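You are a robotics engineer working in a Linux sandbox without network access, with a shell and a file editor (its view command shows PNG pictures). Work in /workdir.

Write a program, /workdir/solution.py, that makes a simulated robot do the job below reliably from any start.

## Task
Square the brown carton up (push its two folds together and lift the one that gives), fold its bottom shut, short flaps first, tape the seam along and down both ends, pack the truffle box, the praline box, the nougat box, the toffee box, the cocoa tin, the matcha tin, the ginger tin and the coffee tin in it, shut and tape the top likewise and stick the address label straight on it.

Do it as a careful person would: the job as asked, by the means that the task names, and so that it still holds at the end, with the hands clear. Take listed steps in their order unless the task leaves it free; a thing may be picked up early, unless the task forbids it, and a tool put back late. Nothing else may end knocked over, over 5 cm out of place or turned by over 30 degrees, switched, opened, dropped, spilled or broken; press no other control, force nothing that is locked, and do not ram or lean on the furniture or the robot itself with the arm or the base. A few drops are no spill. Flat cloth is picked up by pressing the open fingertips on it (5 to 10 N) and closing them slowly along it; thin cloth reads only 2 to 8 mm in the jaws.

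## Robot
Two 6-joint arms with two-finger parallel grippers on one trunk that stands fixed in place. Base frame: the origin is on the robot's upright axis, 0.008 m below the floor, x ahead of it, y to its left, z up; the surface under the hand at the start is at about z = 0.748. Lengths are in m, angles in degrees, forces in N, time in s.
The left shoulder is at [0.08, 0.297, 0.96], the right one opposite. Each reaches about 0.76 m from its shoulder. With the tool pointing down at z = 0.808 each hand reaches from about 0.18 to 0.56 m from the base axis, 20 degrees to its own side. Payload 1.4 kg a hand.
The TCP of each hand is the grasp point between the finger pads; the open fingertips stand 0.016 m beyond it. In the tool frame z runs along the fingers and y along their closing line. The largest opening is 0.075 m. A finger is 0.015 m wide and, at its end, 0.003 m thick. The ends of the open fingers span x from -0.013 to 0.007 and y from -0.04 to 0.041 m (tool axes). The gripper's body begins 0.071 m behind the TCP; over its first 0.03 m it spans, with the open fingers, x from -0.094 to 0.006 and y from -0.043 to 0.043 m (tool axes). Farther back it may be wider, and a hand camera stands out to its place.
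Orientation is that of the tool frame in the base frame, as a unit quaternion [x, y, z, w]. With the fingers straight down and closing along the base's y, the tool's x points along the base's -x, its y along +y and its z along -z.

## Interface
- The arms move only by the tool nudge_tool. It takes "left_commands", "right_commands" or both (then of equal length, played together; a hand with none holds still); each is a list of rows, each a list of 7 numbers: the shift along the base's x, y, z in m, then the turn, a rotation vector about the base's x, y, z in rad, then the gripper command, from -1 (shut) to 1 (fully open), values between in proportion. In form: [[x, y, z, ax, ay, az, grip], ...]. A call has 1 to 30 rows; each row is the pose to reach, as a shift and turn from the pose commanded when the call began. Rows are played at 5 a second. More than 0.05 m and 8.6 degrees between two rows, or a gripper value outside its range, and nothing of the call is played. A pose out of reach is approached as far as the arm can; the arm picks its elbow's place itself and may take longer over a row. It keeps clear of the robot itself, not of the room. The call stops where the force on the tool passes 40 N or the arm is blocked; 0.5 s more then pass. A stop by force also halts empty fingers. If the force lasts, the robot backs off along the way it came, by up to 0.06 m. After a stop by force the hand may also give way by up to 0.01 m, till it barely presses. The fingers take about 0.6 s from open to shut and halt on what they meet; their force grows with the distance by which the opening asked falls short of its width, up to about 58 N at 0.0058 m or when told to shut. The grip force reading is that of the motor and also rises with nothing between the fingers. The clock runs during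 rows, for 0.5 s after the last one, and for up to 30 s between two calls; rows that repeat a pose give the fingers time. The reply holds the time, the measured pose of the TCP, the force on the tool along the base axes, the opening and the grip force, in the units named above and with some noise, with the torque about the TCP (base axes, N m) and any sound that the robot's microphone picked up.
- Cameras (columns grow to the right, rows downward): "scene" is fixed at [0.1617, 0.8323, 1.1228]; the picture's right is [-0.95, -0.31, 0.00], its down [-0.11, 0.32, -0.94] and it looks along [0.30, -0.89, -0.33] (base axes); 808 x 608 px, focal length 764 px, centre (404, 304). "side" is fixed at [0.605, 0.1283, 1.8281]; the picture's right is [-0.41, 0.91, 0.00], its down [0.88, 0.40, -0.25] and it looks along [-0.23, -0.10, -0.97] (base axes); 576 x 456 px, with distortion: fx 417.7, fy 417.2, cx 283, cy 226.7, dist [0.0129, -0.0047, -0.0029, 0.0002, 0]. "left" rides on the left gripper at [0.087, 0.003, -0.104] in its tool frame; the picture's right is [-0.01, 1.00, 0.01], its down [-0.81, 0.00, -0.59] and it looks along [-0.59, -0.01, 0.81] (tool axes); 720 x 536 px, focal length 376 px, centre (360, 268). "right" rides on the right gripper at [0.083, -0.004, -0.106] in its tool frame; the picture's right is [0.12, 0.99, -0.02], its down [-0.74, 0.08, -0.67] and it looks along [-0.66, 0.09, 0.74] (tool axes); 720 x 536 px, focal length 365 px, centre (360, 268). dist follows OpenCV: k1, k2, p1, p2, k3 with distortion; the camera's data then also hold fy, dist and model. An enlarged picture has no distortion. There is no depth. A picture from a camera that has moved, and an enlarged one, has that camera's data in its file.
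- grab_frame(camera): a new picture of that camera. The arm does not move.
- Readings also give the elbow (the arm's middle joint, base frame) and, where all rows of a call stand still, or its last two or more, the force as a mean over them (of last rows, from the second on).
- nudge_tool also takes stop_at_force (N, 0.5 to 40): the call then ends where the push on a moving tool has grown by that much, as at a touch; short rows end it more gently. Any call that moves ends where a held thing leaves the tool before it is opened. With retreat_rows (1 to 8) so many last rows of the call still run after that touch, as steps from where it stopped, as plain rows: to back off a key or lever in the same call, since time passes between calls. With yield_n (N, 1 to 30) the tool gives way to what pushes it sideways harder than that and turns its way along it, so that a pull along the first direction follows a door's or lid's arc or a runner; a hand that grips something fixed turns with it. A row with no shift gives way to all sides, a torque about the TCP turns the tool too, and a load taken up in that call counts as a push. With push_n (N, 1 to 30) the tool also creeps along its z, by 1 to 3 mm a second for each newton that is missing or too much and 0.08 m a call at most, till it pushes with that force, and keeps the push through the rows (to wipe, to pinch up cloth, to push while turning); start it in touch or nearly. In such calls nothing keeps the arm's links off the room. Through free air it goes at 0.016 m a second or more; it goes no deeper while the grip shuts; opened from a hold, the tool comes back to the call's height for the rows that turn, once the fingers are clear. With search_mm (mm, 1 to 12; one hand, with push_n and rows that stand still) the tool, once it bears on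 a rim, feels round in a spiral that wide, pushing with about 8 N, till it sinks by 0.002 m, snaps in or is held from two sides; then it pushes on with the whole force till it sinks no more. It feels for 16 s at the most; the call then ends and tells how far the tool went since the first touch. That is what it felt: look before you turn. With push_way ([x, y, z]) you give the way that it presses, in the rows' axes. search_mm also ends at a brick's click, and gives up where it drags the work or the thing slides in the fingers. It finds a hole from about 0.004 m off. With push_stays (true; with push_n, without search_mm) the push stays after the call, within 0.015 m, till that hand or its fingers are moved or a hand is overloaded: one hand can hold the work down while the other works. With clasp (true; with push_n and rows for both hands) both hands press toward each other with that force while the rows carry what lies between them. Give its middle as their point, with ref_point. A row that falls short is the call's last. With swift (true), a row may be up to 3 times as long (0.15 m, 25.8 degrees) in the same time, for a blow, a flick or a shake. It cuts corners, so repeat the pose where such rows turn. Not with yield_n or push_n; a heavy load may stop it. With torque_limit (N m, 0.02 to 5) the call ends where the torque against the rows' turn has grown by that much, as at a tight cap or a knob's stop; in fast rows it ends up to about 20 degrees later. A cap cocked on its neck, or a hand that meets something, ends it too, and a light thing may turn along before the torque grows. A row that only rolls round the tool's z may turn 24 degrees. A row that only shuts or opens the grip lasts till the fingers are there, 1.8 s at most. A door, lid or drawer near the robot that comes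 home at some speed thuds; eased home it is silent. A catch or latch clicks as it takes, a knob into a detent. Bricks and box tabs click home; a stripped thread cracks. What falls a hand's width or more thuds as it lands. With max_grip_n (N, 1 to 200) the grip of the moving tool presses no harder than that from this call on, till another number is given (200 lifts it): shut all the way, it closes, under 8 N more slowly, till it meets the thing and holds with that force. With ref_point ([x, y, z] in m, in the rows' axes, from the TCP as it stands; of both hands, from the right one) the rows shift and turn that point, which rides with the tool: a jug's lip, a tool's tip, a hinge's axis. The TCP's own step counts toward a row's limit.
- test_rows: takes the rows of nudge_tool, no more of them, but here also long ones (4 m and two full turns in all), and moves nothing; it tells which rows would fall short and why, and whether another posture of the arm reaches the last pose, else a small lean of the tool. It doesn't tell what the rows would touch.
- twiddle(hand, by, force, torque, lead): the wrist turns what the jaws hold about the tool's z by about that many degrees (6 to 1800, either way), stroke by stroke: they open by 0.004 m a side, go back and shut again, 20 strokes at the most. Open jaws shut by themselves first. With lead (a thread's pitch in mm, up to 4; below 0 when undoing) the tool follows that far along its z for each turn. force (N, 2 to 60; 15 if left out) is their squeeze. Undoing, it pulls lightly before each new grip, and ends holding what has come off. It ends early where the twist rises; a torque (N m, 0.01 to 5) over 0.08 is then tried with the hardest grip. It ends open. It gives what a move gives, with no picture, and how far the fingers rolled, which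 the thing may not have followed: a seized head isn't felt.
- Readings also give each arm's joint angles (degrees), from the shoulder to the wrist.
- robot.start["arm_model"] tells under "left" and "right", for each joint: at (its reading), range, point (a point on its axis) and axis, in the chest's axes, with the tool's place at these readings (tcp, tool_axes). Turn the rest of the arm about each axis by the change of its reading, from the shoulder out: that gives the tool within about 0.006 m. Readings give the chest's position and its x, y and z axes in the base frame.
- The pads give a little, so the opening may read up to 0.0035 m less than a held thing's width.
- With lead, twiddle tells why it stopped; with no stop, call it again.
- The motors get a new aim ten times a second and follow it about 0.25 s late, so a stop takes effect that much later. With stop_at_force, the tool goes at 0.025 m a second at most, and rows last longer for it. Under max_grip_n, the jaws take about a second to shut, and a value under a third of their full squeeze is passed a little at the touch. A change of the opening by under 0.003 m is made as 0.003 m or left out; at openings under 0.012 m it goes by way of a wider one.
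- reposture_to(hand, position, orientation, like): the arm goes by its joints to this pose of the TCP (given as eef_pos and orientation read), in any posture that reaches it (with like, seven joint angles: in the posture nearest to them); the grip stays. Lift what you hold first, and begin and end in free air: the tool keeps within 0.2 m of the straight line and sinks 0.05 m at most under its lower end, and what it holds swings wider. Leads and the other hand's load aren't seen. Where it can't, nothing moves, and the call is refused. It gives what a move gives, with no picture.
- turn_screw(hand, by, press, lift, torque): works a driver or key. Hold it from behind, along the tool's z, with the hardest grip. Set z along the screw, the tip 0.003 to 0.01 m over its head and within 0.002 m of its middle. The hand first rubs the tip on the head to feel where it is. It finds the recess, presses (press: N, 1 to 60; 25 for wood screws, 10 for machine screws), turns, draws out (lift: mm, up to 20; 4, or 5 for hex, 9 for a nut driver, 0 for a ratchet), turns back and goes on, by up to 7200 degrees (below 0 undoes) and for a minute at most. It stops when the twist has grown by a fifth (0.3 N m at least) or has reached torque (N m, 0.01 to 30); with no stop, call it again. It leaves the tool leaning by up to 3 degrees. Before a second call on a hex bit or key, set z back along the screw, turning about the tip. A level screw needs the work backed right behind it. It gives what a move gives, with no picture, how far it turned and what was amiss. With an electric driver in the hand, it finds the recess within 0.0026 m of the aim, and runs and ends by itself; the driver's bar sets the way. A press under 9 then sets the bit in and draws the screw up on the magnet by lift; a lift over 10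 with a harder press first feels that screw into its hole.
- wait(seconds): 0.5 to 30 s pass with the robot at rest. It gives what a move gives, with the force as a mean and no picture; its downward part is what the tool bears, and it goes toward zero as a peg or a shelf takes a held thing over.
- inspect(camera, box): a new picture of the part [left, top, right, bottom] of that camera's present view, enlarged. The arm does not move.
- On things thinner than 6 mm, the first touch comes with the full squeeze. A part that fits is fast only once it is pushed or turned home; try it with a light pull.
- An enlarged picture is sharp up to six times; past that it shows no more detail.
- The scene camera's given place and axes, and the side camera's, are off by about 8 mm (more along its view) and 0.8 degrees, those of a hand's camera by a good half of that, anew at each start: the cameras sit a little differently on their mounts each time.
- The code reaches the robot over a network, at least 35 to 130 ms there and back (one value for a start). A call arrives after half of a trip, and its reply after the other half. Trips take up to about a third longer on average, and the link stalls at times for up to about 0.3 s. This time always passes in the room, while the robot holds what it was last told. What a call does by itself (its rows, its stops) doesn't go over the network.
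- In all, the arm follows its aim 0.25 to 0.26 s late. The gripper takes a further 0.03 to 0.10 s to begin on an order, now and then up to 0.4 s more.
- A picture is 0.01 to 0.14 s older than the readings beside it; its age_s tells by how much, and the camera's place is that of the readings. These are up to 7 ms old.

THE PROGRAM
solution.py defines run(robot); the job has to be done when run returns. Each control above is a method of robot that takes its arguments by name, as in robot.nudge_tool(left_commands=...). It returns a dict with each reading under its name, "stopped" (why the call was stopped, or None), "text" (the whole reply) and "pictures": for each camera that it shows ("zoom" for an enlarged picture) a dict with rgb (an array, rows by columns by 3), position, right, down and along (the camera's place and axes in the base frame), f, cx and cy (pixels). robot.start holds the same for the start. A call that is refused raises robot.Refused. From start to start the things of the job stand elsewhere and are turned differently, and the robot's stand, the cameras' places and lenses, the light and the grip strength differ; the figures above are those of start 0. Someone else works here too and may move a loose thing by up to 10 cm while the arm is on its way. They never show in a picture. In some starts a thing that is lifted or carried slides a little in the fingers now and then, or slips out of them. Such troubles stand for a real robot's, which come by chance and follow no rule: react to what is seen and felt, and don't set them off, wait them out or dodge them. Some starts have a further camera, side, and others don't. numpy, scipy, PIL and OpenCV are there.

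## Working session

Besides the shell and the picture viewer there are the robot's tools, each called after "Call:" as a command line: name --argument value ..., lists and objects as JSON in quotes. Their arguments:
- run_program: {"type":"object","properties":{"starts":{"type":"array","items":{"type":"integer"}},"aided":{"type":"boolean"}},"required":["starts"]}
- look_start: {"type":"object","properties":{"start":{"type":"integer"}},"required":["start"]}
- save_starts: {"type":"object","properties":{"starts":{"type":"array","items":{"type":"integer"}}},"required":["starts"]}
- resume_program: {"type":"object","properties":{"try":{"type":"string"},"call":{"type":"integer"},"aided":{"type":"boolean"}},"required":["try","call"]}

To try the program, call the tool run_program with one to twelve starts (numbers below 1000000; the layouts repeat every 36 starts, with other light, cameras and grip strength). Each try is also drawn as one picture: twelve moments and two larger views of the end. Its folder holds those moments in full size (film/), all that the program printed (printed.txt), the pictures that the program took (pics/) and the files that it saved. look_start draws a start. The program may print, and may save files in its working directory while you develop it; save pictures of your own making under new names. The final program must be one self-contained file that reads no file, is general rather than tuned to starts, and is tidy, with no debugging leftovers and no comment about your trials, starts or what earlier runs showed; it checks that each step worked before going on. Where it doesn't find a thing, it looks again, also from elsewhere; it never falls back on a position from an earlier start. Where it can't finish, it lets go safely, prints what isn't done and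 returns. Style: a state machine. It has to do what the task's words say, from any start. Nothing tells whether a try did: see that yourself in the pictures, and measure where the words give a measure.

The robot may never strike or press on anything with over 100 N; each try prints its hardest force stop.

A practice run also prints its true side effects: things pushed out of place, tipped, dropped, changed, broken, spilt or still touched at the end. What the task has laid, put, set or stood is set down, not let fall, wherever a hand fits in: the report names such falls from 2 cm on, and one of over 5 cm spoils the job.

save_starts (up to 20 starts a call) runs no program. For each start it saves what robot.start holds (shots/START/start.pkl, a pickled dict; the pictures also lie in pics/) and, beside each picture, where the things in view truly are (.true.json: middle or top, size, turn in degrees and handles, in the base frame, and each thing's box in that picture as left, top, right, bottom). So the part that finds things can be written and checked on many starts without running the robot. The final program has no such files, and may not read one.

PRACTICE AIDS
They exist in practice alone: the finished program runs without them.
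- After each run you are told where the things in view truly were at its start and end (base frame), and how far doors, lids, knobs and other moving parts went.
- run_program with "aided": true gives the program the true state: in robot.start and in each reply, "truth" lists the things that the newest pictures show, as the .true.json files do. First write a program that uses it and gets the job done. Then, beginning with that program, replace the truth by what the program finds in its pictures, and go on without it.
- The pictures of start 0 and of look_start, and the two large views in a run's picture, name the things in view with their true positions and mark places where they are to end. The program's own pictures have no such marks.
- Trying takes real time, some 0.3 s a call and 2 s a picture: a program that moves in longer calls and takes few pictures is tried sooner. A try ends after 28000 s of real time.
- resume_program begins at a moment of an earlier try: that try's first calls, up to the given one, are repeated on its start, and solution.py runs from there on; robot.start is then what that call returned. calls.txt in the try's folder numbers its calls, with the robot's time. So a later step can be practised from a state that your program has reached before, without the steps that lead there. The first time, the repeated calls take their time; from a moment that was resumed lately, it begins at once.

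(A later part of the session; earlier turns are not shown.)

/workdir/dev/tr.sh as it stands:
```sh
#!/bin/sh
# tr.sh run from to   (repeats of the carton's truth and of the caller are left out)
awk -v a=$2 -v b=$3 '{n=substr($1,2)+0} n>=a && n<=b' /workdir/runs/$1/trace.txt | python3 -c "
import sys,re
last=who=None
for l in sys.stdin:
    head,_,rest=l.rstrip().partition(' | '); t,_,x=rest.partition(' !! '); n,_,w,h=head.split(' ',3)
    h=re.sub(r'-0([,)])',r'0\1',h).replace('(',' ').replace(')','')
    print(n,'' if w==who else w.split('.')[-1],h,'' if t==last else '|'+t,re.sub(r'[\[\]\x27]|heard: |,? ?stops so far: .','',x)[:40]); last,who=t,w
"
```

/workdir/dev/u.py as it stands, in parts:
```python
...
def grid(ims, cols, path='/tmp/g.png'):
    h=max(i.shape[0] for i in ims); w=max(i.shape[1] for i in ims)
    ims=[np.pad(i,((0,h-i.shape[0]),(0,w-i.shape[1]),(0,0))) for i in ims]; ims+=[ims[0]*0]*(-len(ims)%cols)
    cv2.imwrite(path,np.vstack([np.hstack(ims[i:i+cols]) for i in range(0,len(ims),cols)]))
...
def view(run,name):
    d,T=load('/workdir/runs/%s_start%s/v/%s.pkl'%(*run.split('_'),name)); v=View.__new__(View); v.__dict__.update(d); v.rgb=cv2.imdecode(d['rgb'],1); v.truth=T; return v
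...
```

```bash
cd /workdir; dev/tr.sh 090_start38 226 252; ls runs/090_start38/v | sort -n | awk -F'[a-z]' '$1>224 && $1<262' | tr '\n' ' '; echo; dev/tr.sh 090_start43 258 286; ls runs/090_start43/v | sort -n | awk -F'[a-z]' '$1>255 && $1<295' | tr '\n' ' '; grep -A8 '#282 see' runs/090_start43/log.txt
```

```text
#226 travel l 511,-82,276 e 2,6,1 F -3,2,-1 w0 r 284,-455,254 e 1,1,1 F -1,2,-1 w75 |T(448,-153,131) y-42 t90 c88 f93/90/46/-1? 
#227 settle l 509,-88,276 e 0,0,1 F -1,2,-1 w0  
#231 bend l 509,-89,265 e 0,-1,4 F 2,0,4 w0 |T(449,-154,131) y-42 t90 c88 f93/90/46/-1? 
#232  l 503,-92,260 e 1,4,-1 F 1,0,14 w0 |T(449,-154,131) y-42 t90 c88 f93/90/46/3? 
#233  l 497,-99,259 e 1,4,-1 F 0,2,14 w0 |T(449,-154,131) y-42 t90 c88 f93/90/46/9? 
#234  l 490,-106,257 e 1,4,1 F -1,3,15 w0 |T(449,-154,131) y-42 t90 c88 f93/90/46/15? 
#235  l 475,-124,248 e -6,-5,-3 F 0,0,11 w0 |T(449,-154,131) y-42 t90 c88 f93/90/46/35? 
#236  l 469,-132,238 e -6,-7,-5 F -6,5,5 w0 |T(451,-153,131) y-42 t90 c88 f93/90/46/48? 
#237  l 471,-132,239 e 0,-1,6 F -1,0,6 w0  
#238  l 468,-140,223 e 0,-7,12 F 0,0,6 w0 |T(456,-153,131) y-42 t90 c88 f93/90/46/62? 
#239  l 467,-141,200 e -2,-8,2 F -1,-2,4 w0 |T(460,-148,131) y-42 t90 c88 f93/90/46/80? 
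#240  l 471,-130,184 e 3,2,0 F -2,0,9 w0 |T(466,-136,131) y-42 t90 c88 f93/90/46/90? 
#241  l 473,-127,276 e 4,6,1 F -3,2,-3 w0 |T(468,-139,131) y-42 t90 c88 f93/90/46/46? 
#242 travel l 407,68,274 e 3,3,1 F -3,-1,-1 w75 r 345,-232,293 e -3,-2,-1 F -1,0,0 w75 |T(454,-81,131) y-61 t90 c88 f92/46/46/92? 
#246  l 407,68,274 e 3,3,1 F -2,0,0 w75 r 327,-251,267 e 1,0,-1 F -2,0,-1 w75  
#250 draw_back l 409,72,275 e 2,4,1 F -3,0,-1 w75 r 327,-251,267 e 0,0,0 F 0,0,0 w75  
#251  l 411,85,302 e 1,3,1 F -3,0,-2 w75  
#252  r 321,-260,334 e 0,0,-1 F -1,0,-2 w75  
225s.pkl 228l.pkl 229r.pkl 230s.pkl 243l.pkl 244r.pkl 245s.pkl 247l.pkl 248r.pkl 249s.pkl 254l.pkl 255r.pkl 256s.pkl 258l.pkl 259r.pkl 260s.pkl 
#259 travel l 482,-76,275 e -3,2,0 F -1,1,-1 w0 r 288,-457,242 e 2,1,-1 F -2,1,-2 w75 |T(424,-145,132) y-41 t90 c88 f93/90/46/0? 
#260 settle l 486,-79,276 e 1,-1,1 F -2,2,-2 w0  
#264 bend l 486,-80,265 e 2,-1,4 F -4,3,2 w0 |T(425,-146,132) y-42 t90 c88 f93/90/46/1? 
#265  l 482,-80,260 e 3,4,-1 F 1,0,14 w0 |T(425,-146,132) y-42 t90 c88 f93/90/46/2? 
#266  l 475,-88,259 e 2,3,-1 F 0,2,14 w0 |T(425,-147,132) y-42 t90 c88 f93/90/46/9? 
#267  l 466,-98,256 e 0,1,0 F -1,3,12 w0 |T(425,-147,132) y-42 t90 c88 f93/90/46/18? 
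#268  l 457,-110,251 e -3,-3,0 F 0,1,11 w0 |T(425,-147,132) y-42 t90 c88 f93/90/46/31? 
#269  l 450,-120,244 e -3,-5,2 F -1,0,6 w0 |T(425,-147,132) y-42 t90 c88 f93/90/46/41? 
#270  l 449,-122,242 e 0,-3,9 F -2,1,6 w0 |T(426,-147,132) y-42 t90 c88 f93/90/46/45? 
#271  l 443,-130,218 e -4,-8,7 F -1,-2,6 w0 |T(429,-144,132) y-42 t90 c88 f93/90/46/65? 
#272  l 444,-127,193 e -3,-5,-5 F -2,-1,3 w0 |T(435,-135,132) y-41 t90 c88 f93/90/46/85? 
#273  l 447,-119,185 e 1,3,0 F -2,0,7 w0 |T(439,-127,132) y-41 t90 c88 f93/90/46/90? 
#274  l 448,-119,269 e 1,3,-6 F -5,4,-2 w0 |T(442,-133,132) y-41 t90 c88 f93/90/46/46? 
#275 travel l 411,21,264 e -1,-2,1 F -6,0,-1 w74 r 332,-233,284 e 0,-1,0 F 4,1,3 w75 |T(440,-81,132) y-61 t90 c88 f93/46/46/93? 
#279  l 392,93,266 e -3,-5,10 F 3,0,2 w74 r 315,-267,247 e 1,0,0 F 1,0,2 w75 |T(433,-60,145) y-62 t87 c88 f-1/46/0/93? 
#283 draw_back l 390,92,269 e -2,-1,3 F -1,-1,0 w74 r 315,-266,247 e 0,1,0 F -2,0,-1 w75 |T(429,-68,142) y-73 t90 c88 f-1/54/93/93? 
#284  l 395,109,310 e 0,-1,-3 F -5,0,-3 w74 |T(431,-78,132) y-72 t90 c88 f93/46/93/93? 
#285  r 309,-275,313 e -1,0,-2 F -2,1,-2 w75  
#286 travel l 411,26,267 e -2,3,5 F -8,2,-2 w74 r 331,-233,286 e -1,-1,1 F 0,-1,-1 w75 |T(433,-84,132) y-73 t90 c88 f93/48/93/93? 
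256l.pkl 257r.pkl 258s.pkl 261l.pkl 262r.pkl 263s.pkl 276l.pkl 277r.pkl 278s.pkl 280l.pkl 281r.pkl 282s.pkl 287l.pkl 288r.pkl 289s.pkl 291l.pkl 292r.pkl 293s.pkl   #282 see 0.80 (403,8,131) y-70 UP c85 f93/93/52/47 | T(430,-63,145) y-67 t88 c88 f-1/46/0/93?
fold: the carton is not to be made out
= fold -> draw_back #282 442s cpu44
= draw_back -> take_stock #285 452s cpu44
  #293 see 1.28 (400,22,131) y-68 UP c92 f94/93/47/57 | T(398,23,132) y-69 t90 c88 f93/90/46/58?
= take_stock -> fold #293 458s cpu50
  #305 see 1.20 (453,-104,131) y-43 UP c87 f94/93/46/48 | T(452,-103,132) y-44 t90 c88 f93/90/46/46?
= fold -> fold #305 484s cpu52
= fold -> tape #305 484s cpu52
```

```bash
cd /workdir; cat src/2_rig.py; grep -n "class Space" -A75 src/1_core.py; sed -n 242p runs/090_start38/calls.txt | cut -c1-400
```

```text
# ---------------------------------------------------------------- moving the arms

class Trouble(Exception):
    """A step did not work."""


class Moved(Trouble):
    """A thing is not where it was thought to be."""


class Aim:
    """A way point: tool pose, the force to exert at a tool point there, and the jaws' opening (None: as before)."""

    def __init__(self, pose, force=(0, 0, 0), opening=None, at=TIP):
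        self.pose, self.force, self.opening, self.at = pose, np.array(force, float), opening, at

    def __add__(self, shift):
        return Aim(self.pose + shift, self.force, self.opening, self.at)

    def exerting(self, force=(0, 0, 0), opening=None):
        return Aim(self.pose, force, opening, self.at)

    def within(self, frame):
        return Aim(frame @ self.pose, frame.R @ self.force, self.opening, self.at)

    def toward(self, other, s):
        pose = self.pose.toward(other.pose, s)
        start, end = self.pose @ other.at, other.pose @ other.at
        return Aim(tip_at(start + (end - start) * s, pose.R, other.at), self.force + (other.force - self.force) * s,
                   other.opening, other.at)


class Arm:
    FULL = .075
    MOST = np.radians([5, 5, 5, 14, 14, 8])

    def __init__(self, name, model, reading):
        self.name, self.model, self.chest = name, model, Pose(reading['chest position'])
        self.chain = self.nominal = Chain(model, self.chest)
        self.side, self.errors = np.sign(self.chain.base[1]), np.zeros(15)
        self.held, self.grip, self.busy, self.adrift = None, None, False, False
        self.read(reading)
        self.opening = self.width
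        self.restart()

    def calibrate(self, errors):
        """Take these errors into account: six joint offsets, the base's shift, the camera's shift and turn."""
        q = self.solve(self.aim.pose)[0] + errors[:6] - self.errors[:6]
        self.errors, self.chain = errors, Chain(self.model, self.chest + errors[6:9])
        self.aim = Aim(self.chain.pose(q), self.aim.force, None, self.aim.at)

    def camera(self, read_q, mount, errors=None):
        """Where the hand's camera truly is at these joint readings."""
        errors = self.errors if errors is None else errors
        return self.nominal.pose(read_q + errors[:6]) @ mount @ twist(errors[9:]) + errors[6:9]

    def read(self, reading):
        key = self.name + '_'
        self.read_pose = Pose(reading[key + 'eef_pos'], Rotation.from_quat(reading[key + 'orientation']).as_matrix())
        self.read_q = self.nominal.solve(self.read_pose)[0]
        self.force = np.array(reading.get(key + 'mean force', reading[key + 'ft_force']))
        self.width, self.squeeze = reading[key + 'gripper_width'], reading[key + 'gripper_force']

    def restart(self):
        """After a stop the arm is told to stay where it is."""
        self.command, self.aim = self.read_pose, Aim(self.pose)
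        self.relax()

    def relax(self):
        self.bias, self.shift = np.zeros(6), np.zeros(3)

    @property
    def q(self):
        return self.read_q + self.errors[:6]

    @property
    def pose(self):
        return self.chain.pose(self.q)

    def solve(self, pose):
        return self.chain.solve(pose)

    def reach(self, pose):
        return self.solve(pose)[1]

    def hand(self, opening=None):
        balls = hand_balls(self.width if opening is None else opening)
        return np.vstack([balls, self.held.balls(self.grip.inv())]) if self.held else balls

    def balls(self, Q=None, hand=None):
        """The room that the other arm has to leave to this one."""
        centres, radii = self.chain.balls(self.q if Q is None else Q, self.hand() if hand is None else hand)
        return centres, radii + .02 * (np.arange(len(radii)) < len(self.chain.link) + len(hand_balls(0)))

    def row(self, aim):
        """The command that brings the soft arm, with its offsets, to an aim."""
        q = self.solve(aim.pose + self.shift)[0]
        forces = [(aim.force, aim.pose @ aim.at)]
        if self.held:
            forces.append((Z * self.held.WEIGHT, aim.pose @ self.grip.inv() @ self.held.BALANCE))
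        strain = self.chain.strain(q, forces)
        return self.nominal.pose(np.clip(q + strain + self.bias - self.errors[:6], *(self.chain.limits + (.02, -.02)).T))

    def lag(self):
        """How far the tool's working point is from its aim."""
        return self.aim.pose @ self.aim.at - self.pose @ self.aim.at

    def correct(self):
        """Add to the joints' commands what they fell short by."""
        change = self.solve(self.aim.pose)[0] - self.q
        self.bias = (self.bias + change) / max(np.abs((self.bias + change) / self.MOST).max(), 1)

    def urge(self, shift):
        """Shift the commands from now on, without changing the aims."""
        self.shift = (self.shift + shift) / max(norm(self.shift + shift) / .04, 1)


class Rig:
    """Both arms and the cameras."""

    def __init__(self, robot, model):
        self.robot, self.heard = robot, []
        self.left, self.right = self.arms = [Arm(name, model[name], robot.start) for name in ('left', 'right')]

    def other(self, arm):
        return self.right if arm is self.left else self.left

    def call(self, name, **arguments):
        try:
            reply = getattr(self.robot, name)(**arguments)
        except self.robot.Refused as refusal:
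            raise Trouble(f'{name} was refused: {refusal}')
        self.heard += [line[7:] for line in reply['text'].split('\n') if line.startswith('heard: ')]
        if 'left_eef_pos' in reply:
            for arm in self.arms:
                arm.read(reply)
        return reply

    def play(self, rows, **options):
        """Play rows of aims, equally many for each arm. Returns why it stopped early, or None."""
        lists = {}
        for arm, aims in rows.items():
            lists[arm], opening, least = [], arm.opening, min(arm.reach(arm.pose), 0) - 1
            for aim in aims:
                if arm.reach(aim.pose) < least:
                    raise Trouble(f'the {arm.name} hand does not reach {np.round(aim.pose.p, 3)}')
                opening = opening if aim.opening is None else aim.opening
                lists[arm].append((arm.row(aim), opening, aim))
        steps = [{arm: (arm.command, arm.opening, arm.aim) for arm in lists}]
        for row in zip(*lists.values()):
            last, row = steps[-1], dict(zip(lists, row))
            n = max(int(max(norm(row[a][0].p - last[a][0].p) / .048, angle(row[a][0].R, last[a][0].R) / 8.3)) for a in row)
            steps += [{a: (last[a][0].toward(row[a][0], (i + 1) / (n + 1)), *row[a][1:]) for a in row} for i in range(n + 1)]
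        return self.send(steps[1:], options)

    def send(self, steps, options):
        """Send rows of (command, opening, aim). Card that springs away from open jaws stops a call, but is no reason to end."""
        while steps:
            part, arms = steps[:30], list(steps[0])
            for arm in arms:
                self.anchor(arm)
            commands = {arm.name + '_commands': [
                [*map(float, step[arm][0].p - arm.command.p), *map(float, rotvec(step[arm][0].R @ arm.command.R.T)),
                 float(np.clip(2 * step[arm][1] / Arm.FULL - 1, -1, 1))] for step in part] for arm in arms}
            reply = self.call('nudge_tool', **commands, **options)
            stopped = reply['stopped'] or ('out of reach' if 'out of reach' in reply['text'] else None)
            loss = re.search(r'row (\d+) \((left|right) hand\): the held thing left', stopped or '')
            part = part[:max(int(loss[1]), 1)] if loss else part
            for arm in arms:
                (arm.command, arm.opening, arm.aim), arm.adrift = part[-1][arm], arm.adrift or bool(stopped)
            if stopped and not (loss and getattr(self, loss[2]).opening > .005):
                for arm in arms:
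                    arm.restart()
                return stopped
            steps = steps[len(part):]
        return None

    def anchor(self, arm):
        """After a stop, tell the arm its pose outright, so that the next rows start from a known one."""
        if arm.adrift:
            pose = arm.row(arm.aim)
            with suppress(Trouble):
                reply = self.call('reposture_to', hand=arm.name, position=pose.p.tolist(),
                                  orientation=Rotation.from_matrix(pose.R).as_quat().tolist())
                arm.command, arm.adrift = (arm.read_pose, True) if reply['stopped'] else (pose, False)

    def go(self, ways, speed=.1, spin=30, hold=0, **options):
        """Move along straight lines through way points (poses or aims), the arms in step."""
        ways = {arm: [w if isinstance(w, Aim) else Aim(w) for w in (way if isinstance(way, list) else [way])]
                for arm, way in ways.items()}
        rows, last = {arm: [] for arm in ways}, {arm: arm.aim for arm in ways}
        for i in range(max(map(len, ways.values()))):
            aims = {arm: way[min(i, len(way) - 1)] for arm, way in ways.items()}
            seconds = max(max(norm(a.pose @ a.at - last[arm].pose @ a.at) / speed, angle(a.pose.R, last[arm].pose.R) / spin,
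                              norm(a.force - last[arm].force) / 15) for arm, a in aims.items())
            n = max(1, math.ceil(seconds * 5 - .2))
            for arm, aim in aims.items():
                rows[arm] += [last[arm].toward(aim, (j + 1) / n) for j in range(n)]
            last = aims
        return self.play({arm: row + row[-1:] * hold for arm, row in rows.items()}, **options)

    def jaws(self, arm, opening, hold=2, **options):
        aim = arm.aim
        return self.play({arm: [Aim(aim.pose, aim.force, opening, aim.at)] * (1 + hold)}, **options)

    def settle(self, *arms, tolerance=.0015, tries=4):
        """Make up for friction and load until the tools are where they are aimed."""
        for attempt in range(tries):
            late = [arm for arm in arms if norm(arm.lag()) > tolerance + attempt * .0008]
            if not late:
                return
            for arm in late:
                arm.correct()
            self.play({arm: [arm.aim] * 2 for arm in late})

    def back_off(self, shifts, speed=.08):
        """Take the force off and shift the hands, toward their bases as far as their reach needs."""
        ways = {}
        for arm, shift in shifts.items():
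            inward = unit((arm.chain.base - arm.aim.pose.p) * (1, 1, 0))
            aims = [arm.aim.exerting() + (shift + inward * d) for d in (0, .01, -.01, .02, -.02, .035, .05)]
            ways[arm] = [arm.aim.exerting(), max(aims, key=lambda aim: min(arm.reach(aim.pose), 2))]
        return self.go(ways, speed)

    def space(self, arm, blocks, opening=None, other=True):
        return Space(arm.chain, arm.hand(opening), blocks, self.other(arm).balls() if other else None)

    def travel(self, goals, blocks, opening=None, margin=.02):
        """Bring the hands to poses by a free way: together where that is clear, else one after the other."""
        ends, openings = {}, opening if isinstance(opening, dict) else dict.fromkeys(goals, opening)
        for arm, pose in goals.items():
            ends[arm], reach = arm.solve(pose)
            if reach < 0:
                raise Trouble(f'the {arm.name} hand does not reach {np.round(pose.p, 3)}')
        rows = None
        if len(goals) == 2:
            spaces = {arm: self.space(arm, blocks, openings.get(arm), False) for arm in goals}
            ways = {arm: spaces[arm].route(arm.q, q, margin) for arm, q in ends.items()}
            if all(ways.values()):
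                rows = {arm: joint_rows(spaces[arm], way) for arm, way in ways.items()}
                n = max(map(len, rows.values()))
                rows = {arm: np.array(r + r[-1:] * (n - len(r))) for arm, r in rows.items()}
                gaps = gap_between(*(arm.balls(r) for arm, r in rows.items()))
                if gaps.min() < min(.03, gaps[0] - .002, gaps[-1] - .002):
                    rows = None
        if rows:
            return self.follow(rows, openings)
        waiting = list(goals)
        while waiting:
            for arm in waiting:
                space = self.space(arm, blocks, openings.get(arm))
                apart = gap_between(arm.balls(ends[arm]), space.other)[0] > (0 if waiting[1:] else -.035)
                way = space.route(arm.q, ends[arm], margin) if apart else None
                if way:
                    break
            else:
                raise Trouble(f'no free way for the {arm.name} hand')
            self.follow({arm: joint_rows(space, way)}, openings)
            waiting.remove(arm)

    def follow(self, rows, openings):
        for arm in rows:
            arm.relax()
        pause = 2 * any(openings.get(arm) is not None and openings[arm] < arm.width - .015 for arm in rows)
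        stopped = self.play({arm: [Aim(arm.chain.pose(q), opening=openings.get(arm)) for q in [r[0]] * pause + list(r)] for arm, r in rows.items()})
        ends = {arm: arm.chain.pose(r[-1]) for arm, r in rows.items()}
        if stopped and (stopped != 'out of reach' or any(norm(arm.pose.p - end.p) > .015 for arm, end in ends.items())):
            raise Trouble(f'an arm was stopped on its way: {stopped}')
        for arm, end in ends.items():
            arm.aim = Aim(end)


def joint_rows(space, way):
    """Rows along joint way points, slow at the ends, at corners and where there is little room."""
    parts = [np.linspace(a, b, int(np.abs(b - a).max() / .03) + 2)[1:] for a, b in zip(way, way[1:])]
    Q = np.vstack([way[0], *parts])
    poses, pace = [space.chain.pose(q) for q in Q], np.interp(space.gaps(Q), (.01, .03), (.35, 1))
    lengths = [max(norm(u.p - v.p) / .04, angle(u.R, v.R) / 8, np.abs(a - b).max() / .15) + 1e-6 for u, v, a, b in zip(poses, poses[1:], Q, Q[1:])]
    pace[np.cumsum([0, *map(len, parts)])] = .3
    far = np.cumsum([0, *lengths])
    pace = (pace + .4 * np.abs(far - far[:, None])).min(1)
    times = np.cumsum([0, *(lengths / pace[1:])])
    return list(np.transpose([np.interp(np.linspace(0, times[-1], int(times[-1]) + 2)[1:], times, joint) for joint in Q.T]))
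238:class Space:
239-    """The room as one arm has it, with its hand's balls and the other arm's. The robot keeps its body clear of open fingers."""
240-    OPEN_FINGERS = hand_balls(.075)[[4, 5, 10, 11, 18, 19, 24, 25]] + (0, 0, 0, .012)
241-
242-    def __init__(self, chain, hand, blocks, other=None):
243-        self.chain, self.hand, self.blocks, self.other = chain, np.vstack([hand, self.OPEN_FINGERS]), ROBOT + list(blocks), other
244-        self.slack = np.r_[np.full(len(chain.link), .008), np.clip(np.linalg.norm(self.hand[:, :3], axis=1) * .05, 0, .008)]
245-        self.middles, self.spans = np.array([(b.pose.p, np.abs(b.pose.R) @ b.half) for b in self.blocks]).swapaxes(0, 1)
246-
247-    def gaps(self, Q):
248-        """The least gap in each posture, as far as it is under 0.03 m."""
249-        centres, radii = self.chain.balls(Q, self.hand)
250-        centres, radii, own = centres[:, 2:], (radii + self.slack)[2:], len(self.chain.link) - 2
251-        low, high = centres.min(0), centres.max(0)
252-        middle, span = (low + high) / 2, (high - low) / 2 + radii[:, None] + .03
253-        real = -len(self.OPEN_FINGERS)
254-        gap = np.minimum(.03, .02 + gap_between((centres[:, :3], radii[:3]), (centres[:, own:real], radii[own:real])))
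255-        close = (np.abs(middle - self.middles[:, None]) < span + self.spans[:, None]).all(2)
256-        close[:, 0] = close[len(ROBOT):, real:] = False
257-        for block, near in zip(self.blocks, close):
258-            if near.any():
259-                gap = np.minimum(gap, (block.distance(centres[:, near]) - radii[near]).min(1))
260-        if self.other is not None:
261-            close = (np.abs(middle - self.other[0][0, :, None]) < span + self.other[1][:, None, None]).all(2)
262-            close[:, real:] = False
263-            if close.any():
264-                near, theirs = close.any(0), close.any(1)
265-                gap = np.minimum(gap, gap_between((centres[:, near], radii[near]), (self.other[0][:, theirs], self.other[1][theirs])))
266-        return gap
267-
268-    def route(self, q0, q1, margin=.02):
269-        """Joint way points from q0 to q1. Near its two ends the way may be as tight as they are."""
270-        ends = np.array([q0, q1])
271-        tight = np.minimum(self.gaps(ends) - .001, margin)
272-
273-        def free(a, b):
274-            Q = np.linspace(a, b, int(np.abs(b - a).max() / .025) + 2)
275-            away = np.abs(Q[:, None] - ends).max(2)
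276-            return (self.gaps(Q) >= np.minimum((tight + np.maximum(away - .03, 0) * .03).min(1), margin)).all()
277-
278-        if free(q0, q1):
279-            return [q0, q1]
280-        rng = np.random.default_rng(0)
281-        low = np.maximum(self.chain.limits[:, 0] + .1, ends.min(0) - .8)
282-        high = np.minimum(self.chain.limits[:, 1] - .1, ends.max(0) + .8)
283-        low[2] = max(low[2], .5)
284-        trees = [[(q0, None)], [(q1, None)]]
285-        for i in range(2000):
286-            tree, other = trees[i % 2], trees[1 - i % 2]
287-            aim = rng.uniform(low, high)
288-            near = min(tree, key=lambda node: norm(node[0] - aim))
289-            new = near[0] + (aim - near[0]) * min(1, rng.uniform(.15, .7) / norm(aim - near[0]))
290-            if not free(near[0], new):
291-                continue
292-            tree.append((new, near))
293-            meet = min(other, key=lambda node: norm(node[0] - new))
294-            if free(new, meet[0]):
295-                halves = [[], []]
296-                for half, node in ((halves[i % 2], tree[-1]), (halves[1 - i % 2], meet)):
297-                    while node:
298-                        half.append(node[0])
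299-                        node = node[1]
300-                return shortened(halves[0][::-1] + halves[1], free, rng)
301-        return self.route(q0, q1, margin / 2) if margin > .008 else None
302-
303-
304-def shortened(way, free, rng):
305-    for _ in range(60):
306-        if len(way) < 3:
307-            break
308-        i, j = sorted(rng.choice(len(way) - 1, 2, replace=False))
309-        a, b = (way[k] + (way[k + 1] - way[k]) * rng.uniform() for k in (i, j))
310-        if free(way[i], way[j + 1]):
311-            way = way[:i + 1] + way[j + 1:]
312-        elif free(a, b):
313-            way = way[:i + 1] + [a, b] + way[j + 1:]
242 394.8 s nudge_tool
```

```bash
cd /workdir; dev/q <<'E'
from u import *
grid([cv2.resize(view('090_38',n).rgb[:,:,::-1],(480,358)) for n in ('228l','229r','230s','243l','244r','245s')],3)
E
```

```text
(no output)
```

View /tmp/g.png

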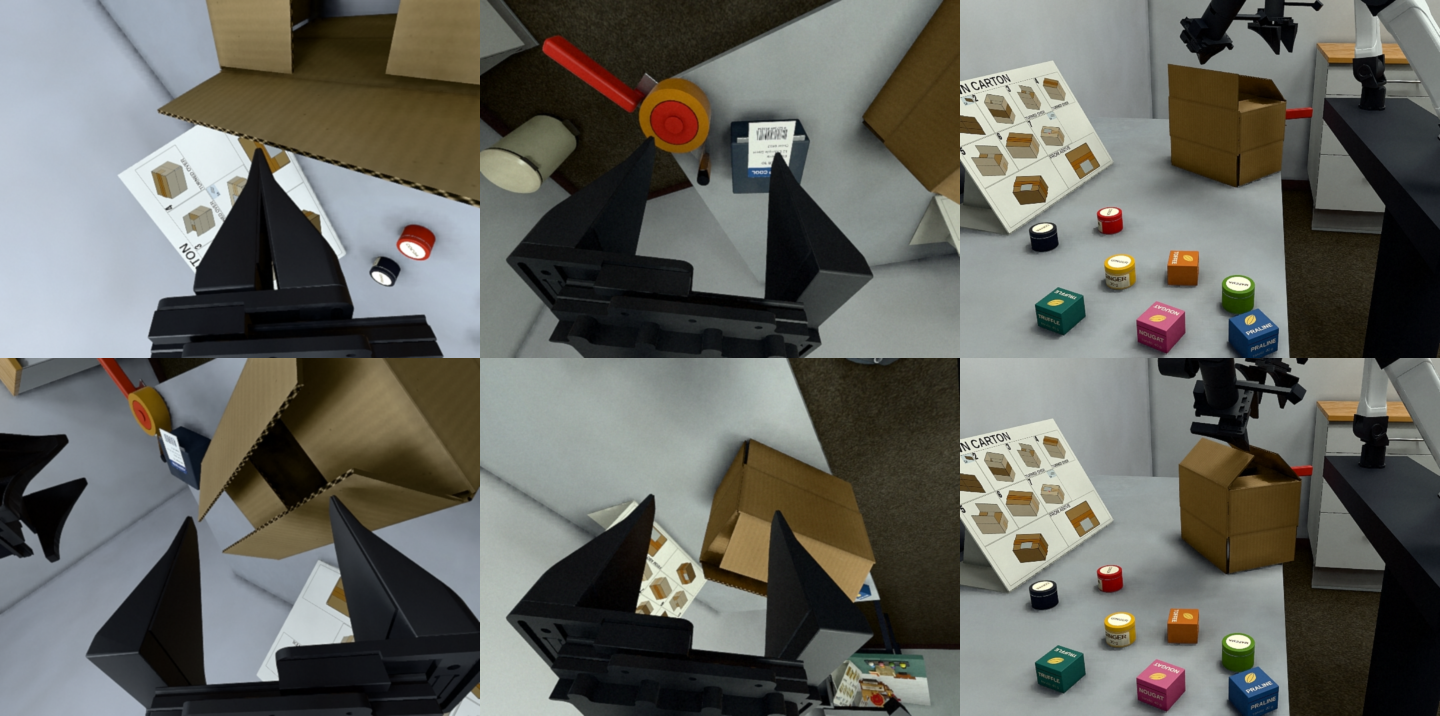

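```bash
cd /workdir; dev/tr.sh 090_start47 58 84; echo; sed -n 1,12p runs/090_start47/log.txt; echo ------40; grep -v '^=' runs/090_start40/log.txt | head -12;  dev/tr.sh 090_start40 175 200
```

```text
#58 travel l 395,126,218 e 0,2,0 F -3,0,-1 w75 r 407,-192,220 e 1,-2,-3 F 0,-1,0 w75 |T(479,-29,6) y-58 t0 c2 f-0/0/0/0? 
#62 travel l 369,147,25 e 1,-1,3 F 1,0,1 w0 r 600,-204,28 e 3,-1,2 F 10,0,0 w0 |T(479,-29,6) y-58 t0 c2 f-0/0/0/0 
#63 settle l 368,147,22 e 0,-1,0 F 1,0,0 w0 r 596,-203,24 e -1,1,-3 F -1,-1,0 w0  
#64  r 596,-203,24 e -2,0,-3 F 4,0,0 w0  
#65  r 596,-203,25 e -1,0,-1 F 2,0,-2 w0  
#69 open_up l 360,154,-4 e -8,4,0 F -3,2,8 w0 r 582,-211,-4 e -8,-1,0 F -2,-1,4 w0  
#70  l 365,152,-2 e -3,2,1 F -2,1,2 w0 r 591,-211,2 e 1,-1,3 F 7,1,0 w0  
#71 settle l 365,151,-3 e -2,2,0 F -2,2,6 w0 r 589,-210,-2 e -1,0,-1 F 3,0,0 w0  
#72  l 365,151,-3 e -2,2,0 F -4,3,5 w0 r 592,-210,3 e 2,0,4 F 10,0,0 w0  
#73  l 365,151,-3 e -2,1,0 F -2,6,7 w0 r 590,-209,-1 e -1,1,0 F -3,-1,0 w0  
#74 open_up l 365,150,-4 e -14,19,0 F -6,11,14 w0 r 580,-194,-3 e 1,-3,-2 F 3,-1,0 w0 |T(477,-25,6) y-58 t0 c2 f-0/0/0/0 
#75  l 382,138,-2 e 6,2,1 F -5,8,6 w0 r 581,-196,0 e -1,0,1 F 4,-6,0 w0 |T(481,-29,7) y-59 t0 c2 f0/-0/0/0 
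#76  l 384,135,-1 e 8,-1,2 F -14,21,8 w0 r 574,-189,12 e -7,6,-4 F 10,-18,1 w0 |T(480,-29,14) y-60 t0 c8 f0/-0/0/0 
#77  l 382,138,-3 e 7,0,1 F -5,8,7 w0 r 563,-157,105 e 5,1,5 F 3,-5,1 w0 |T(472,-8,60) y-58 t0 c45 f0/-0/0/0 
#79  l 379,137,45 e 6,-4,-1 F -1,1,-1 w0 r 463,-9,101 e -14,18,12 F 1,0,2 w0 |T(420,78,97) y-60 t13 c135 f0/-0/-0/0 
#80 draw_back l 375,139,41 e -5,3,-5 F -1,1,-2 w20 r 475,-11,104 e 6,-8,-2 F -2,-3,-1 w20 |T(419,78,98) y-60 t14 c135 f0/-0/0/0 
#81  l 368,151,221 e -2,1,-6 F 0,0,-1 w20 |T(397,115,145) y-58 t70 c122 f0/0/0/0 
#82  r 473,-19,226 e 4,-5,-3 F -8,-4,-4 w20 |T(408,89,166) y-63 t35 c129 f0/0/0/0 
#83 travel l 394,124,221 e -1,1,3 F 1,0,1 w75 r 404,-190,222 e -1,1,-2 F 2,0,0 w75 |T(402,-80,110) y-89 t68 c68 f0/0/0/0 

gauge (-8,1,-0) -0.2
= survey -> prepare #44 50s cpu15
  places ['(445,-130)-46', '(430,50)-120', '(475,-130)-44']
= prepare -> square #57 91s cpu19
  #61 see 1.23 (479,-30,7) y-58 LY c2 f-1/-2/-1/-1 | T(479,-29,6) y-58 t0 c2 f-0/0/0/0?
square: the right hand does not reach [ 0.553 -0.147  0.894]
= square -> draw_back #79 128s cpu20
= draw_back -> take_stock #82 136s cpu20
  #90 see 0.85 (381,-124,131) y2 UP c96 f-1/-2/0/-1 | T(402,-80,110) y-89 t68 c68 f0/0/0/0
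take_stock: the carton is not to be made out
= take_stock -> draw_back #90 143s cpu25
= draw_back -> take_stock #93 152s cpu25
------40
gauge (1,-1,2) 0.6
  places ['(415,-130)-46', '(415,50)-120', '(475,-130)-44']
  #47 nougat box off (4,1) -1
  #61 praline box off (4,-2) -1
  #74 toffee box off (6,-4) -0
  places ['(430,-130)-46', '(415,50)-120', '(475,-130)-44']
  #104 see 1.25 (307,14,7) y-84 LY c3 f0/-2/0/-1 | T(310,14,7) y-83 t0 c2 f-0/0/0/0
  #123 see 1.19 (308,69,76) y-84 LY c65 f-0/-2/-0/-2 | T(308,70,77) y-84 t0 c65 f0/0/0/0
  #135 see 1.25 (372,77,78) y-79 LY c70 f1/-2/-2/-1 | T(372,78,79) y-79 t0 c70 f0/0/0/0
  #147 see 1.23 (404,85,78) y-87 LY c70 f1/-1/-2/-2 | T(404,85,79) y-87 t0 c70 f0/0/0/0
  #159 see 1.29 (404,74,78) y-84 LY c69 f0/-2/-2/-1 | T(404,74,79) y-84 t0 c69 f0/0/0/0
  #171 see 1.29 (378,75,77) y-80 LY c67 f0/-2/-1/-1 | T(378,76,78) y-79 t0 c67 f-0/0/0/0
#178 slide l 354,219,8 e 3,-4,4 F 1,3,1 w0 r 390,-8,1 e -4,2,-3 F -2,-3,0 w0 |T(378,76,79) y-80 t1 c60 f-0/0/0/0? 
#179  l 402,222,10 e -1,-5,6 F 0,2,1 w0 r 439,-1,0 e -6,5,-3 F -2,-3,-1 w0 |T(402,79,79) y-80 t1 c50 f-0/0/0/0? 
#180 back_off l 396,250,11 e -3,-2,-2 F -2,-1,1 w0 r 444,-29,6 e -6,1,-8 F 2,0,-3 w0 |T(402,79,78) y-80 t0 c51 f-0/0/0/0? 
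#181 travel l 352,182,248 e 0,1,-2 F 0,0,-1 w75 r 360,-126,247 e 2,0,-1 F -3,0,-1 w75 |T(405,89,80) y-87 t0 c70 f-0/0/0/0 
#185 travel l 480,351,76 e 0,-2,3 F -5,-1,0 w63  
#186 settle l 479,353,72 e 0,0,-1 F -1,-1,0 w63  
#188 grasp l 483,357,19 e 0,2,1 F 0,1,0 w63 |T(405,89,80) y-87 t0 c70 f-0/0/0/0? 
#189 settle l 482,356,17 e -1,1,-1 F -1,0,0 w63  
#190 jaws l 481,355,15 e -1,1,-2 F 0,0,0 w45  
#191 back_off l 480,354,65 e -3,-1,-8 F 0,0,-3 w45  
#192 travel l 289,515,71 e -1,0,1 F -2,-2,1 w45 |T(405,89,80) y-87 t0 c70 f-0/0/0/0 
#193 settle l 290,515,69 e 0,0,0 F 0,-1,0 w45  
#194 lower l 292,517,28 e 2,2,1 F -1,0,1 w45  
#195 settle l 289,514,25 e -1,-1,-2 F -1,-1,0 w45 |T(405,89,80) y-87 t0 c70 f-0/0/0/0? 
#196 lower l 289,514,18 e -1,-1,-1 F 0,0,1 w45  
#197 release l 288,514,18 e -2,-1,-2 F 0,1,0 w63  
#198 back_off l 288,513,84 e -2,-2,-5 F -1,-1,0 w63  
#199 travel l 396,258,26 e 0,2,1 F 0,-1,1 w0 r 414,-28,28 e 2,0,2 F 0,-1,2 w0 |T(405,89,80) y-87 t0 c70 f-0/0/0/0 
#200 settle l 396,256,25 e 0,0,0 F 0,1,0 w0 r 412,-29,25 e 1,-1,-1 F 1,0,0 w0  
```

```bash
cd /workdir; cat src/6_plans.py
```

```text
# ---------------------------------------------------------------- choosing how a hand does a step

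def attitudes(step, steepest=90):
    """Tool axes that point down or lean up to so far, with every roll."""
    return np.array([rot(heading(toward), lean) @ DOWN @ rot(Z, roll) for lean in range(0, steepest + 1, step)
                     for toward in np.linspace(0, 360, max(1, round(360 / step * sin(lean))), endpoint=False)
                     for roll in range(0, 360, step)])


DOWN, NOWHERE = frame(-Z, -X), np.zeros((0, 4))
ATTITUDES = attitudes(15)
PAD = vec(-.003, 0, .006)
FINGER_TIP = np.array([(x, y, .016) for x in (-.013, .007) for y in (-.0023, .0023)])


def touch(point, R, way, force=0):
    """The shut fingertips bear on a point, with the corner or edge that is foremost along a way."""
    ahead = FINGER_TIP @ (way @ R)
    at = FINGER_TIP[ahead > ahead.max() - 1e-4].mean(0)
    return Aim(tip_at(point, R, at), way * force, None, at)


def ease(gap):
    """1 for a gap that is ample, 0 for one that is too tight."""
    return np.minimum(gap / .015 + .3, 1)


class Step:
    """One hand's way through a step. Its merit is 1 at best, and 0 or less where it can't be done."""

    def __init__(self, merit=-1., arm=None, aims=(), hand=None):
        self.merit, self.arm, self.aims, self.hand = merit, arm, aims, hand

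    @cached_property
    def balls(self):
        return self.arm.balls(np.array([self.arm.solve(aim.pose)[0] for aim in self.aims]), self.hand)

    @property
    def swept(self):
        """Centres and radii of all the room that the arm needs on the way."""
        centres, radii = self.balls
        return centres.reshape(1, -1, 3), np.tile(radii, len(centres))


class Plan:
    """All the ways (a cost and aims each) in which a hand could do a step, in a frame that is placed later."""

    def __init__(self, ways, opening=0, near=(), load=None):
        costs, self.ways = zip(*ways)
        self.P, self.R = (np.array([[getattr(aim.pose, part) for aim in way] for way in self.ways]) for part in 'pR')
        self.hand, self.near = hand_balls(opening), near
        room = np.ones(len(costs))
        for block in near:
            centres = self.P[:, :, None] + self.hand[:, :3] @ self.R.swapaxes(2, 3)
            room = np.minimum(room, ease((block.distance(centres) - self.hand[:, 3])[..., 8:].min((1, 2))))
        self.kept = np.flatnonzero(room > 0)
        self.P, self.R, self.room, self.worth = (k[self.kept] for k in (self.P, self.R, room, np.exp(-np.array(costs))))
        self.hand = self.hand if load is None else np.vstack([self.hand, load])

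    def best(self, arm, frames, blocks, other=None, least=0.):
        """The best way for an arm, with the plan's frame in one place or in one for each aim."""
        frames = frames if isinstance(frames, list) else [frames] * self.P.shape[1]
        p, R = np.array([f.p for f in frames]), np.array([f.R for f in frames])
        Q, margin = arm.chain.solve_all(((R @ self.P[..., None])[..., 0] + p).reshape(-1, 3), (R @ self.R).reshape(-1, 3, 3))
        Q, bound = Q.reshape(-1, len(frames), 6), np.minimum(margin.reshape(-1, len(frames)).min(1) / 16, self.room)
        order, space, chosen = np.argsort(-bound * self.worth), Space(arm.chain, self.hand, blocks, other), None
        for start in range(0, len(order), 12):
            some = order[start:start + 12]
            if bound[some[0]] * self.worth[some[0]] <= least:
                break
            gaps = space.gaps(Q[some].reshape(-1, 6)).reshape(len(some), -1).min(1)
            centres, radii = arm.chain.balls(Q[some].reshape(-1, 6), NOWHERE)
            centres = (centres.reshape(len(some), len(frames), -1, 3) - p[:, None]) @ R
            for block in self.near:
                gaps = np.minimum(gaps, (block.distance(centres) - radii).min((1, 2)))
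            merits = np.minimum(bound[some], ease(gaps)) * self.worth[some]
            if merits.max() > least:
                least, chosen = float(merits.max()), self.ways[self.kept[some[merits.argmax()]]]
        return Step(least, arm, [aim.within(f) for aim, f in zip(chosen, frames)], self.hand) if chosen else Step()


def finest(steps):
    return max(steps, key=lambda step: step.merit)


def pick_best(choices, merit, enough=1.):
    """Of (worth, choice) pairs, the choice for which worth times merit(choice, least) is most, or None."""
    best, chosen = 0, None
    for worth, choice in sorted(choices, key=lambda pair: -pair[0]):
        if worth * enough <= best * 1.05:
            break
        value = worth * min(merit(choice, best / worth), enough)
        if value > best:
            best, chosen = value, choice
    return chosen


# ---------------------------------------------------------------- the ways of each step

OPENING = ((9, 18), (18, 15), (30, 9), (45, 6), (60, 4), (75, 3), (90, 2.5))
BENDING = (90, 100, 110, 120, 130, 138)


@cache
def squaring_plan(side, off, start):
    """The frame lies on the table under the left fold, x toward the right one.

    The aims: over the table, beside the fold, at it, through the corner angles of OPENING, then those of BENDING.
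    The left fingertips bear on the lower board of their fold, the right fingers' flank on the upper board of theirs.
    """
    angles = [start] + [max(a, start) for a, _ in OPENING]

    def way(turn, tilt):
        def tip(x, z, lean, force, down=0):
            return touch(vec(x, off, z), rot(X, tilt) @ rot(Y, -side * lean) @ frame(-Z, turn * Y), -Z).exerting((side * force, 0, -down))

        forces = np.interp(angles, *zip(*OPENING))
        if side > 0:
            opening = [tip(-BOARD * sin(a), .001, np.interp(a, (30, 75), (24, 34)), force, force / 6) for a, force in zip(angles, forces)]
            bending = [tip(-.007, .05, 40, 0)] + [tip(-.006, .05, 58, a / 35) for a in BENDING]
        else:
            opening = [tip(LONG + .001 + SHORT * cos(a) + BOARD * sin(a), max(SHORT * sin(a) - .004 - a / 9000, .003), 7, force)
                       for a, force in zip(angles, forces)]
            bending = [tip(LONG + (.007 - .05 * cos(a)) / sin(a) + .14 * cos(a), .14 * sin(a), 24, a / 35) for a in (90, *BENDING)]
        beside = opening[0].exerting() + -X * side * .016
        return [beside + Z * .02, beside, *opening, *bending]

    return Plan((abs(tilt) / 25, way(turn, tilt)) for turn in (1, -1) for tilt in range(-30, 31, 10))


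@cache
def sliding_plan(side, corner, lying, closed, *folds):
    """The frame lies on the table under the carton's middle: the fingertips bear on one end of it, low if it lies."""
    carton = Carton(Pose(), corner, closed, dict(zip(ENDS + SIDES, folds))).placed(vec(0, 0, 0), 0, lying)
    end, inward = X * (-side * (LONG / 2 + BOARD) - lying * cos(corner) * SHORT / 2), X * side
    if lying:
        touches = [(abs(tilt) / 40 + lean / 200, touch(end + Z * .0045, rot(X, tilt) @ rot(Y, -side * lean) @ frame(-Z, turn * Y), -Z))
                   for turn, tilt, lean in product((1, -1), range(-30, 31, 10), range(25, 66, 10))]
    else:
        touches = [(cost, touch(end + Z * (carton.depth - .028), R, inward)) for cost, R in clasping(side, .05)]
    return Plan(((cost, [aim + (Z * .02 - inward * .025), aim + inward * -.015, aim + inward * .004] + [aim.exerting(inward * (10 if closed and not lying else 5))] * 5)
                 for cost, aim in touches), 0, carton.blocks())


def clasping(side, least=.3):
    """Costs and tool axes with which one corner of the fingertips bears on an end wall."""
    return [(.4 - min(abs(R[0, 0]), .3) - .1 * R[0, 2] * side, R) for R in ATTITUDES if R[0, 2] * side > least]


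@cache
def pinch_plan(side, corner, leads):
    """In the carton's frame: the jaws come over a flap's free edge, then hold it, bent outward by each of the leads."""
    carton = Carton(corner=corner)
    hinge, half = carton.hinge(side)

    def way(turn, slant, off, share):
        poses = [hinge @ Pose((BOARD / 2, off, .057), rot(Y, lead * share) @ rot(X, slant) @ frame(-Z, turn * Y)) for lead in leads]
        return [Aim(pose) for pose in [poses[0].back(.05 / cos(slant) ** .5), *poses]]

    ways = ((abs(slant) / 400 + abs(off) * 3 + abs(share - 1) / 5, way(turn, slant, off, share)) for turn, slant, off, share in product(
        (1, -1), range(-60, 61, 12), np.linspace(-.4, .4, 5) * half, (.5, 1, 1.4) if any(leads) else (1,)))
    return Plan(ways, .04, carton.blocks([side]) + [Block(hinge @ Pose((BOARD / 2, 0, .03)), (0, half, .03))])


@cache
def edge_plan(side, start=0):
    """In the carton's frame: the fingertips lie across a flap's free edge and press it down along its arc."""
    carton = Carton(folds=dict.fromkeys(ENDS, 95 * (side in SIDES)) | {'front': 45 * (side == 'back')})
    hinge, half = carton.hinge(side)
    force, lowest = (9, -.045) if side in ENDS else (13, .003)
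    arc = [(rot(Y, -a) @ vec(BOARD * min(.5 + a / 60, 1), 0, FLAP) + X * .008 * (a / 52) ** 2, np.interp(a, (25, 52), (force, 4)))
           for a in [start] + [a for a in (6, 13, 22, 32, 42, 52) if a > start + 4]]
    points = [(arc[0][0] + Z * .014, 0), *arc, *((vec(-.056, 0, z), 4) for z in np.linspace(.03, lowest, 5 if side in ENDS else 3))]
    ways = ((abs(lean) / 300 + abs(off) * 2 + abs(skew) / 120,
             [Aim(tip_at(p + vec(.005 * (turn < 0), off, 0), rot(Z, skew) @ rot(X, lean) @ frame(-Z, turn * X)), -Z * f).within(hinge)
              for p, f in points])
            for turn, lean, skew, off in product((1, -1)[:1 + (side in SIDES)], range(-40, 41, 10), range(-30, 31, 15), np.linspace(-.5, .5, 5) * half))
    return Plan(ways, 0, carton.blocks([side]))


@cache
def keeping_plan(end, side):
    """In the carton's frame: the fingertips come between the long flaps and keep a short one down while one of those closes."""
    carton = Carton(folds=dict.fromkeys(ENDS, 90) | {side: 40})
    sign, ways = vec(1 if end == 'right' else -1, 1 if side == 'front' else -1, 1), []
    for R, x, y in product(ATTITUDES, (.047, .065), (0, .025, .045)):
        aim = touch(sign * (x, y, -.004), R, -Z, 1)
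        ways.append((.3 * (1 + R[2, 2]), [aim.exerting() + (Z * .03 - R[:, 2] * (.02, 0, .02)), aim]))
    return Plan(ways, 0, carton.blocks(ENDS))


@cache
def squeeze_plan(side):
    """In the carton's frame: the open jaws come down astride an end wall and its bent flap, and close on both."""
    carton = Carton(folds=dict.fromkeys(ENDS, 70))
    points = ((-.012, .05, 0), (-.012, 0, 3), (-.012, -.03, 3), (-.003, -.03, 0))

    def way(turn, lean, tilt, off):
        R = rot(X, lean) @ rot(Y, tilt) @ frame(-Z, turn * Y)
        return [Aim(tip_at(vec(x, off, z), R), -Z * f).within(carton.hinge(side)[0]) for x, z, f in points]

    return Plan(((abs(k[1]) / 200 + abs(k[2]) / 70 + abs(k[3]) * 2, way(*k)) for k in product(
        (1, -1), range(-40, 41, 10), (-10, 0, 10), (-.04, -.02, 0, .02, .04))), Arm.FULL, carton.blocks([side]))


@cache
def shutting_plan():
    """In the carton's frame: the open hand comes down astride the seam's left end and holds both long flaps shut."""
    def way(lean):
        R = rot(Y, lean) @ DOWN
        return [touch(vec(-.08, 0, BOARD + z), R, -Z).exerting(-Z * force, opening) for z, force, opening in (
            (.075, 0, .075), (.04, 2, .075), (.02, 6, .075), (.01, 8, .06), (0, 10, .05), (0, 14, .05))]

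    return Plan(((abs(lean + 10) / 200, way(lean)) for lean in range(-50, 31, 10)), Arm.FULL, Carton(folds=SHUT).blocks(SIDES))


SHUT = dict.fromkeys(ENDS + SIDES, 90)
STEADY = ((-.04, .06), (0, .06), (.04, .06))


@cache
def dab_plan(*points):
    """In the carton's frame: the shut fingertips come down on one of these points of its top."""
    return Plan(((.7 * (1 + R[2, 2]) + abs(R[2, 0]) * .2, [touch(vec(*p, BOARD), R, -Z)]) for p in points for R in attitudes(15, 60)),
                0, Carton(folds=SHUT).blocks())


def gun_grip(reverse):
    """The tool on the gun's handle; reversed, its camera is on the side of the roll."""
    return Pose((-.045 if reverse else -.065, -.0175, .026), frame(sin(20) * X - cos(20) * Z, X if reverse else -X))


@cache
def gun_plan(reverse):
    return Plan([(0, [Aim(gun_grip(reverse) + Z * .06), Aim(gun_grip(reverse))])], .045)


@cache
def nudging_plan(far):
    """In the gun's frame: the fingertips come down behind the roll and push it ahead."""
    return Plan((1 + R[2, 2] + abs(R[0, 0]) / 4, [touch(vec(x, .016, z), R, X) for x, z in ((-.035, .08), (-.035, .03), (far - .018, .03))])
                for R in attitudes(15, 30) if R[0, 2] > .1 and abs(R[0, 0]) < .5)


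def rolling(grip, x, z, pitch, force=(0, 0, 0)):
    """In the carton's frame: the gun's roller on the line of the seam, the gun pitched about it."""
    R = rot(Y, pitch + 90) @ rot(X, 90)
    return Aim(tip_at(vec(x, 0, z), R, Gun.ROLLER) @ grip, force, None, grip.inv() @ Gun.ROLLER)


AT_WALL, ON_TOP, TAB = LONG / 2 + BOARD + Gun.ROLLER_RADIUS, BOARD + Gun.ROLLER_RADIUS, .058
TAPING = ((AT_WALL + .03, -.053, 10), (AT_WALL, -.053, 10), (AT_WALL, .01, 10), (.06, ON_TOP, 0), (0, ON_TOP, -10),
          (-.05, ON_TOP, -25), (-.1, ON_TOP, -52), (-AT_WALL, .005, -55), (-AT_WALL, -.06, -55), (-AT_WALL - .03, -.06, -34))


@cache
def taping_plan(first=0):
    grip = gun_grip(True)
    return Plan([(0, [rolling(grip, *k) for k in TAPING[first:]])], .02, load=Gun('').balls(grip.inv()))


PIVOT = vec(0, -.0575, -.0225)


@cache
def pivot_plan(side):
    """The frame lies amid the two fingertips that hold the carton by its end walls."""
    wall = -X * side * (LONG / 2 + BOARD)
    return Plan(((cost, [touch(wall, R, X * side)] * 7) for cost, R in clasping(side)), 0, [Block(Pose(), (LONG / 2 + BOARD, .2, .2))])


OFF_MIDDLE = .005


def good_grip(tilt, short=0.):
    """The tool on a good, tilted about the jaws' closing line."""
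    return tip_at(vec(-short, 0, Good.HEIGHT - np.interp(tilt, (20, 30), (.007, .011))), rot(Y, -tilt) @ DOWN, PAD)


@cache
def dragging_plan():
    """The frame lies amid a good's top, x away from the arm: the fingertips press on it and draw it nearer."""
    return Plan((abs(R[1, 2]) / 3, [touch(vec(x, 0, z), R, -Z, force) for x, z, force in ((.006, .02, 0), (.006, 0, 3), (-.07, 0, 3))])
                for R in attitudes(10, 70) if R[0, 2] > .3)


@cache
def picking_plan(square, tilt, short=0., askew=False):
    """In a good's frame: from above to the grip. A box is taken by its faces, unless that may be askew."""
    grip = good_grip(tilt, short)
    yaws = range(0, 360, 90 if square and not askew else 10)
    return Plan(((square * abs(wrap(yaw, 90)) / 25, [Aim(pose).within(flat((0, 0, 0), yaw)) for pose in (grip.back(.02) + Z * .035, grip)])
                 for yaw in yaws), .066)


@cache
def righting_plan():
    """In a lying good's frame: the jaws take it aslant, from the side of its lid, so that they can stand it up."""
    grips = [Good.ON_SIDE @ good_grip(tilt, .006) @ tip_at(PAD, rot(Z, roll), PAD) for tilt, roll in ((50, 0), (40, 180))]
    return Plan(((0, [Aim(grip.back(.02) + Z * .04), Aim(grip)]) for grip in grips), .066)


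@cache
def packing_plan(tilt, x, y, z, square):
    """In the carton's frame: a good goes down between the flaps, shy of its neighbour, to its place, in five aims.

    Then the hand rises off it. By a box it comes down again on the side of the carton's middle, and pushes it to the wall.
    """
    def way(yaw, cant, entry):
        grip, out = flat((0, 0, 0), yaw) @ good_grip(tilt, OFF_MIDDLE), np.sign(y)
        path = [(y / 2 + entry / 1200, FLAP + .02 - z, entry), (y, 0, cant + 200 * y * square)]
        path = [*np.linspace(*path, 5), (y, .034, path[1][2])]
        path += [(out * far, high, cant + 200 * out * far) for far, high in ((-.018, .034), (-.018, .004), (.036, .004)) if square]
        return [Aim(tip_at(vec(x + shy * (high > .04), across, z + high) + grip @ TIP, rot(X, lean) @ grip.R)) for across, high, lean in path]

    shy, yaws = .005 * (x > 0), (0, 180) if square else (-20, -10, 0, 10, 20, 160, 170, 180, 190, 200)
    return Plan(((abs(cant) / 30 + abs(entry) / 200 + abs(wrap(yaw, 180)) / 100, way(yaw, cant, entry)) for yaw, cant, entry in product(
        yaws, (-4, 0, 4) if square else (-8, -4, 0, 4, 8), range(-30, 31, 10))), .056, Carton(closed=True).blocks())


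def label_grip(skew, turn, dip=0):
    """The tool on the label's free end, in the label's frame. The jaws come askew, and bend that end squarely up."""
    return Pose((-.038, 0, 0), rot(Y, dip)) @ tip_at(-X * .008 * abs(sin(skew)), frame(heading(skew), turn * heading(skew + 90)))


@cache
def label_plan(skew, turn, laying):
    """In the label's frame. To take it, the jaws come before its free end, onto it, up with it as they close, and off.

    To lay it, its far end touches first and the jaws come down on an arc about that. The last three aims draw them away.
    """
    def way(dip):
        arc = [.085 * vec(1 - cos(a), 0, sin(a)) for a in np.linspace(dip + 10, dip / 3, 5)]
        shifts = (arc[0] + Z * .015, *arc, *(arc[-1] + vec(*k) for k in ((-.012, 0, 0), (-.025, 0, .01), (-.025, 0, .04)))) if laying else (
            -X * .035, X * 0, .021 * vec(1 - cos(dip), 0, sin(dip)), Z * .03, vec(-.01, 0, .05), vec(-.04, 0, .08))
        return [Aim(label_grip(skew, turn, dip) + shift) for shift in shifts]

    return Plan(((dip / 120, way(dip)) for dip in range(12, 73 if laying else 61, 4)), .012 if laying else .03)
```

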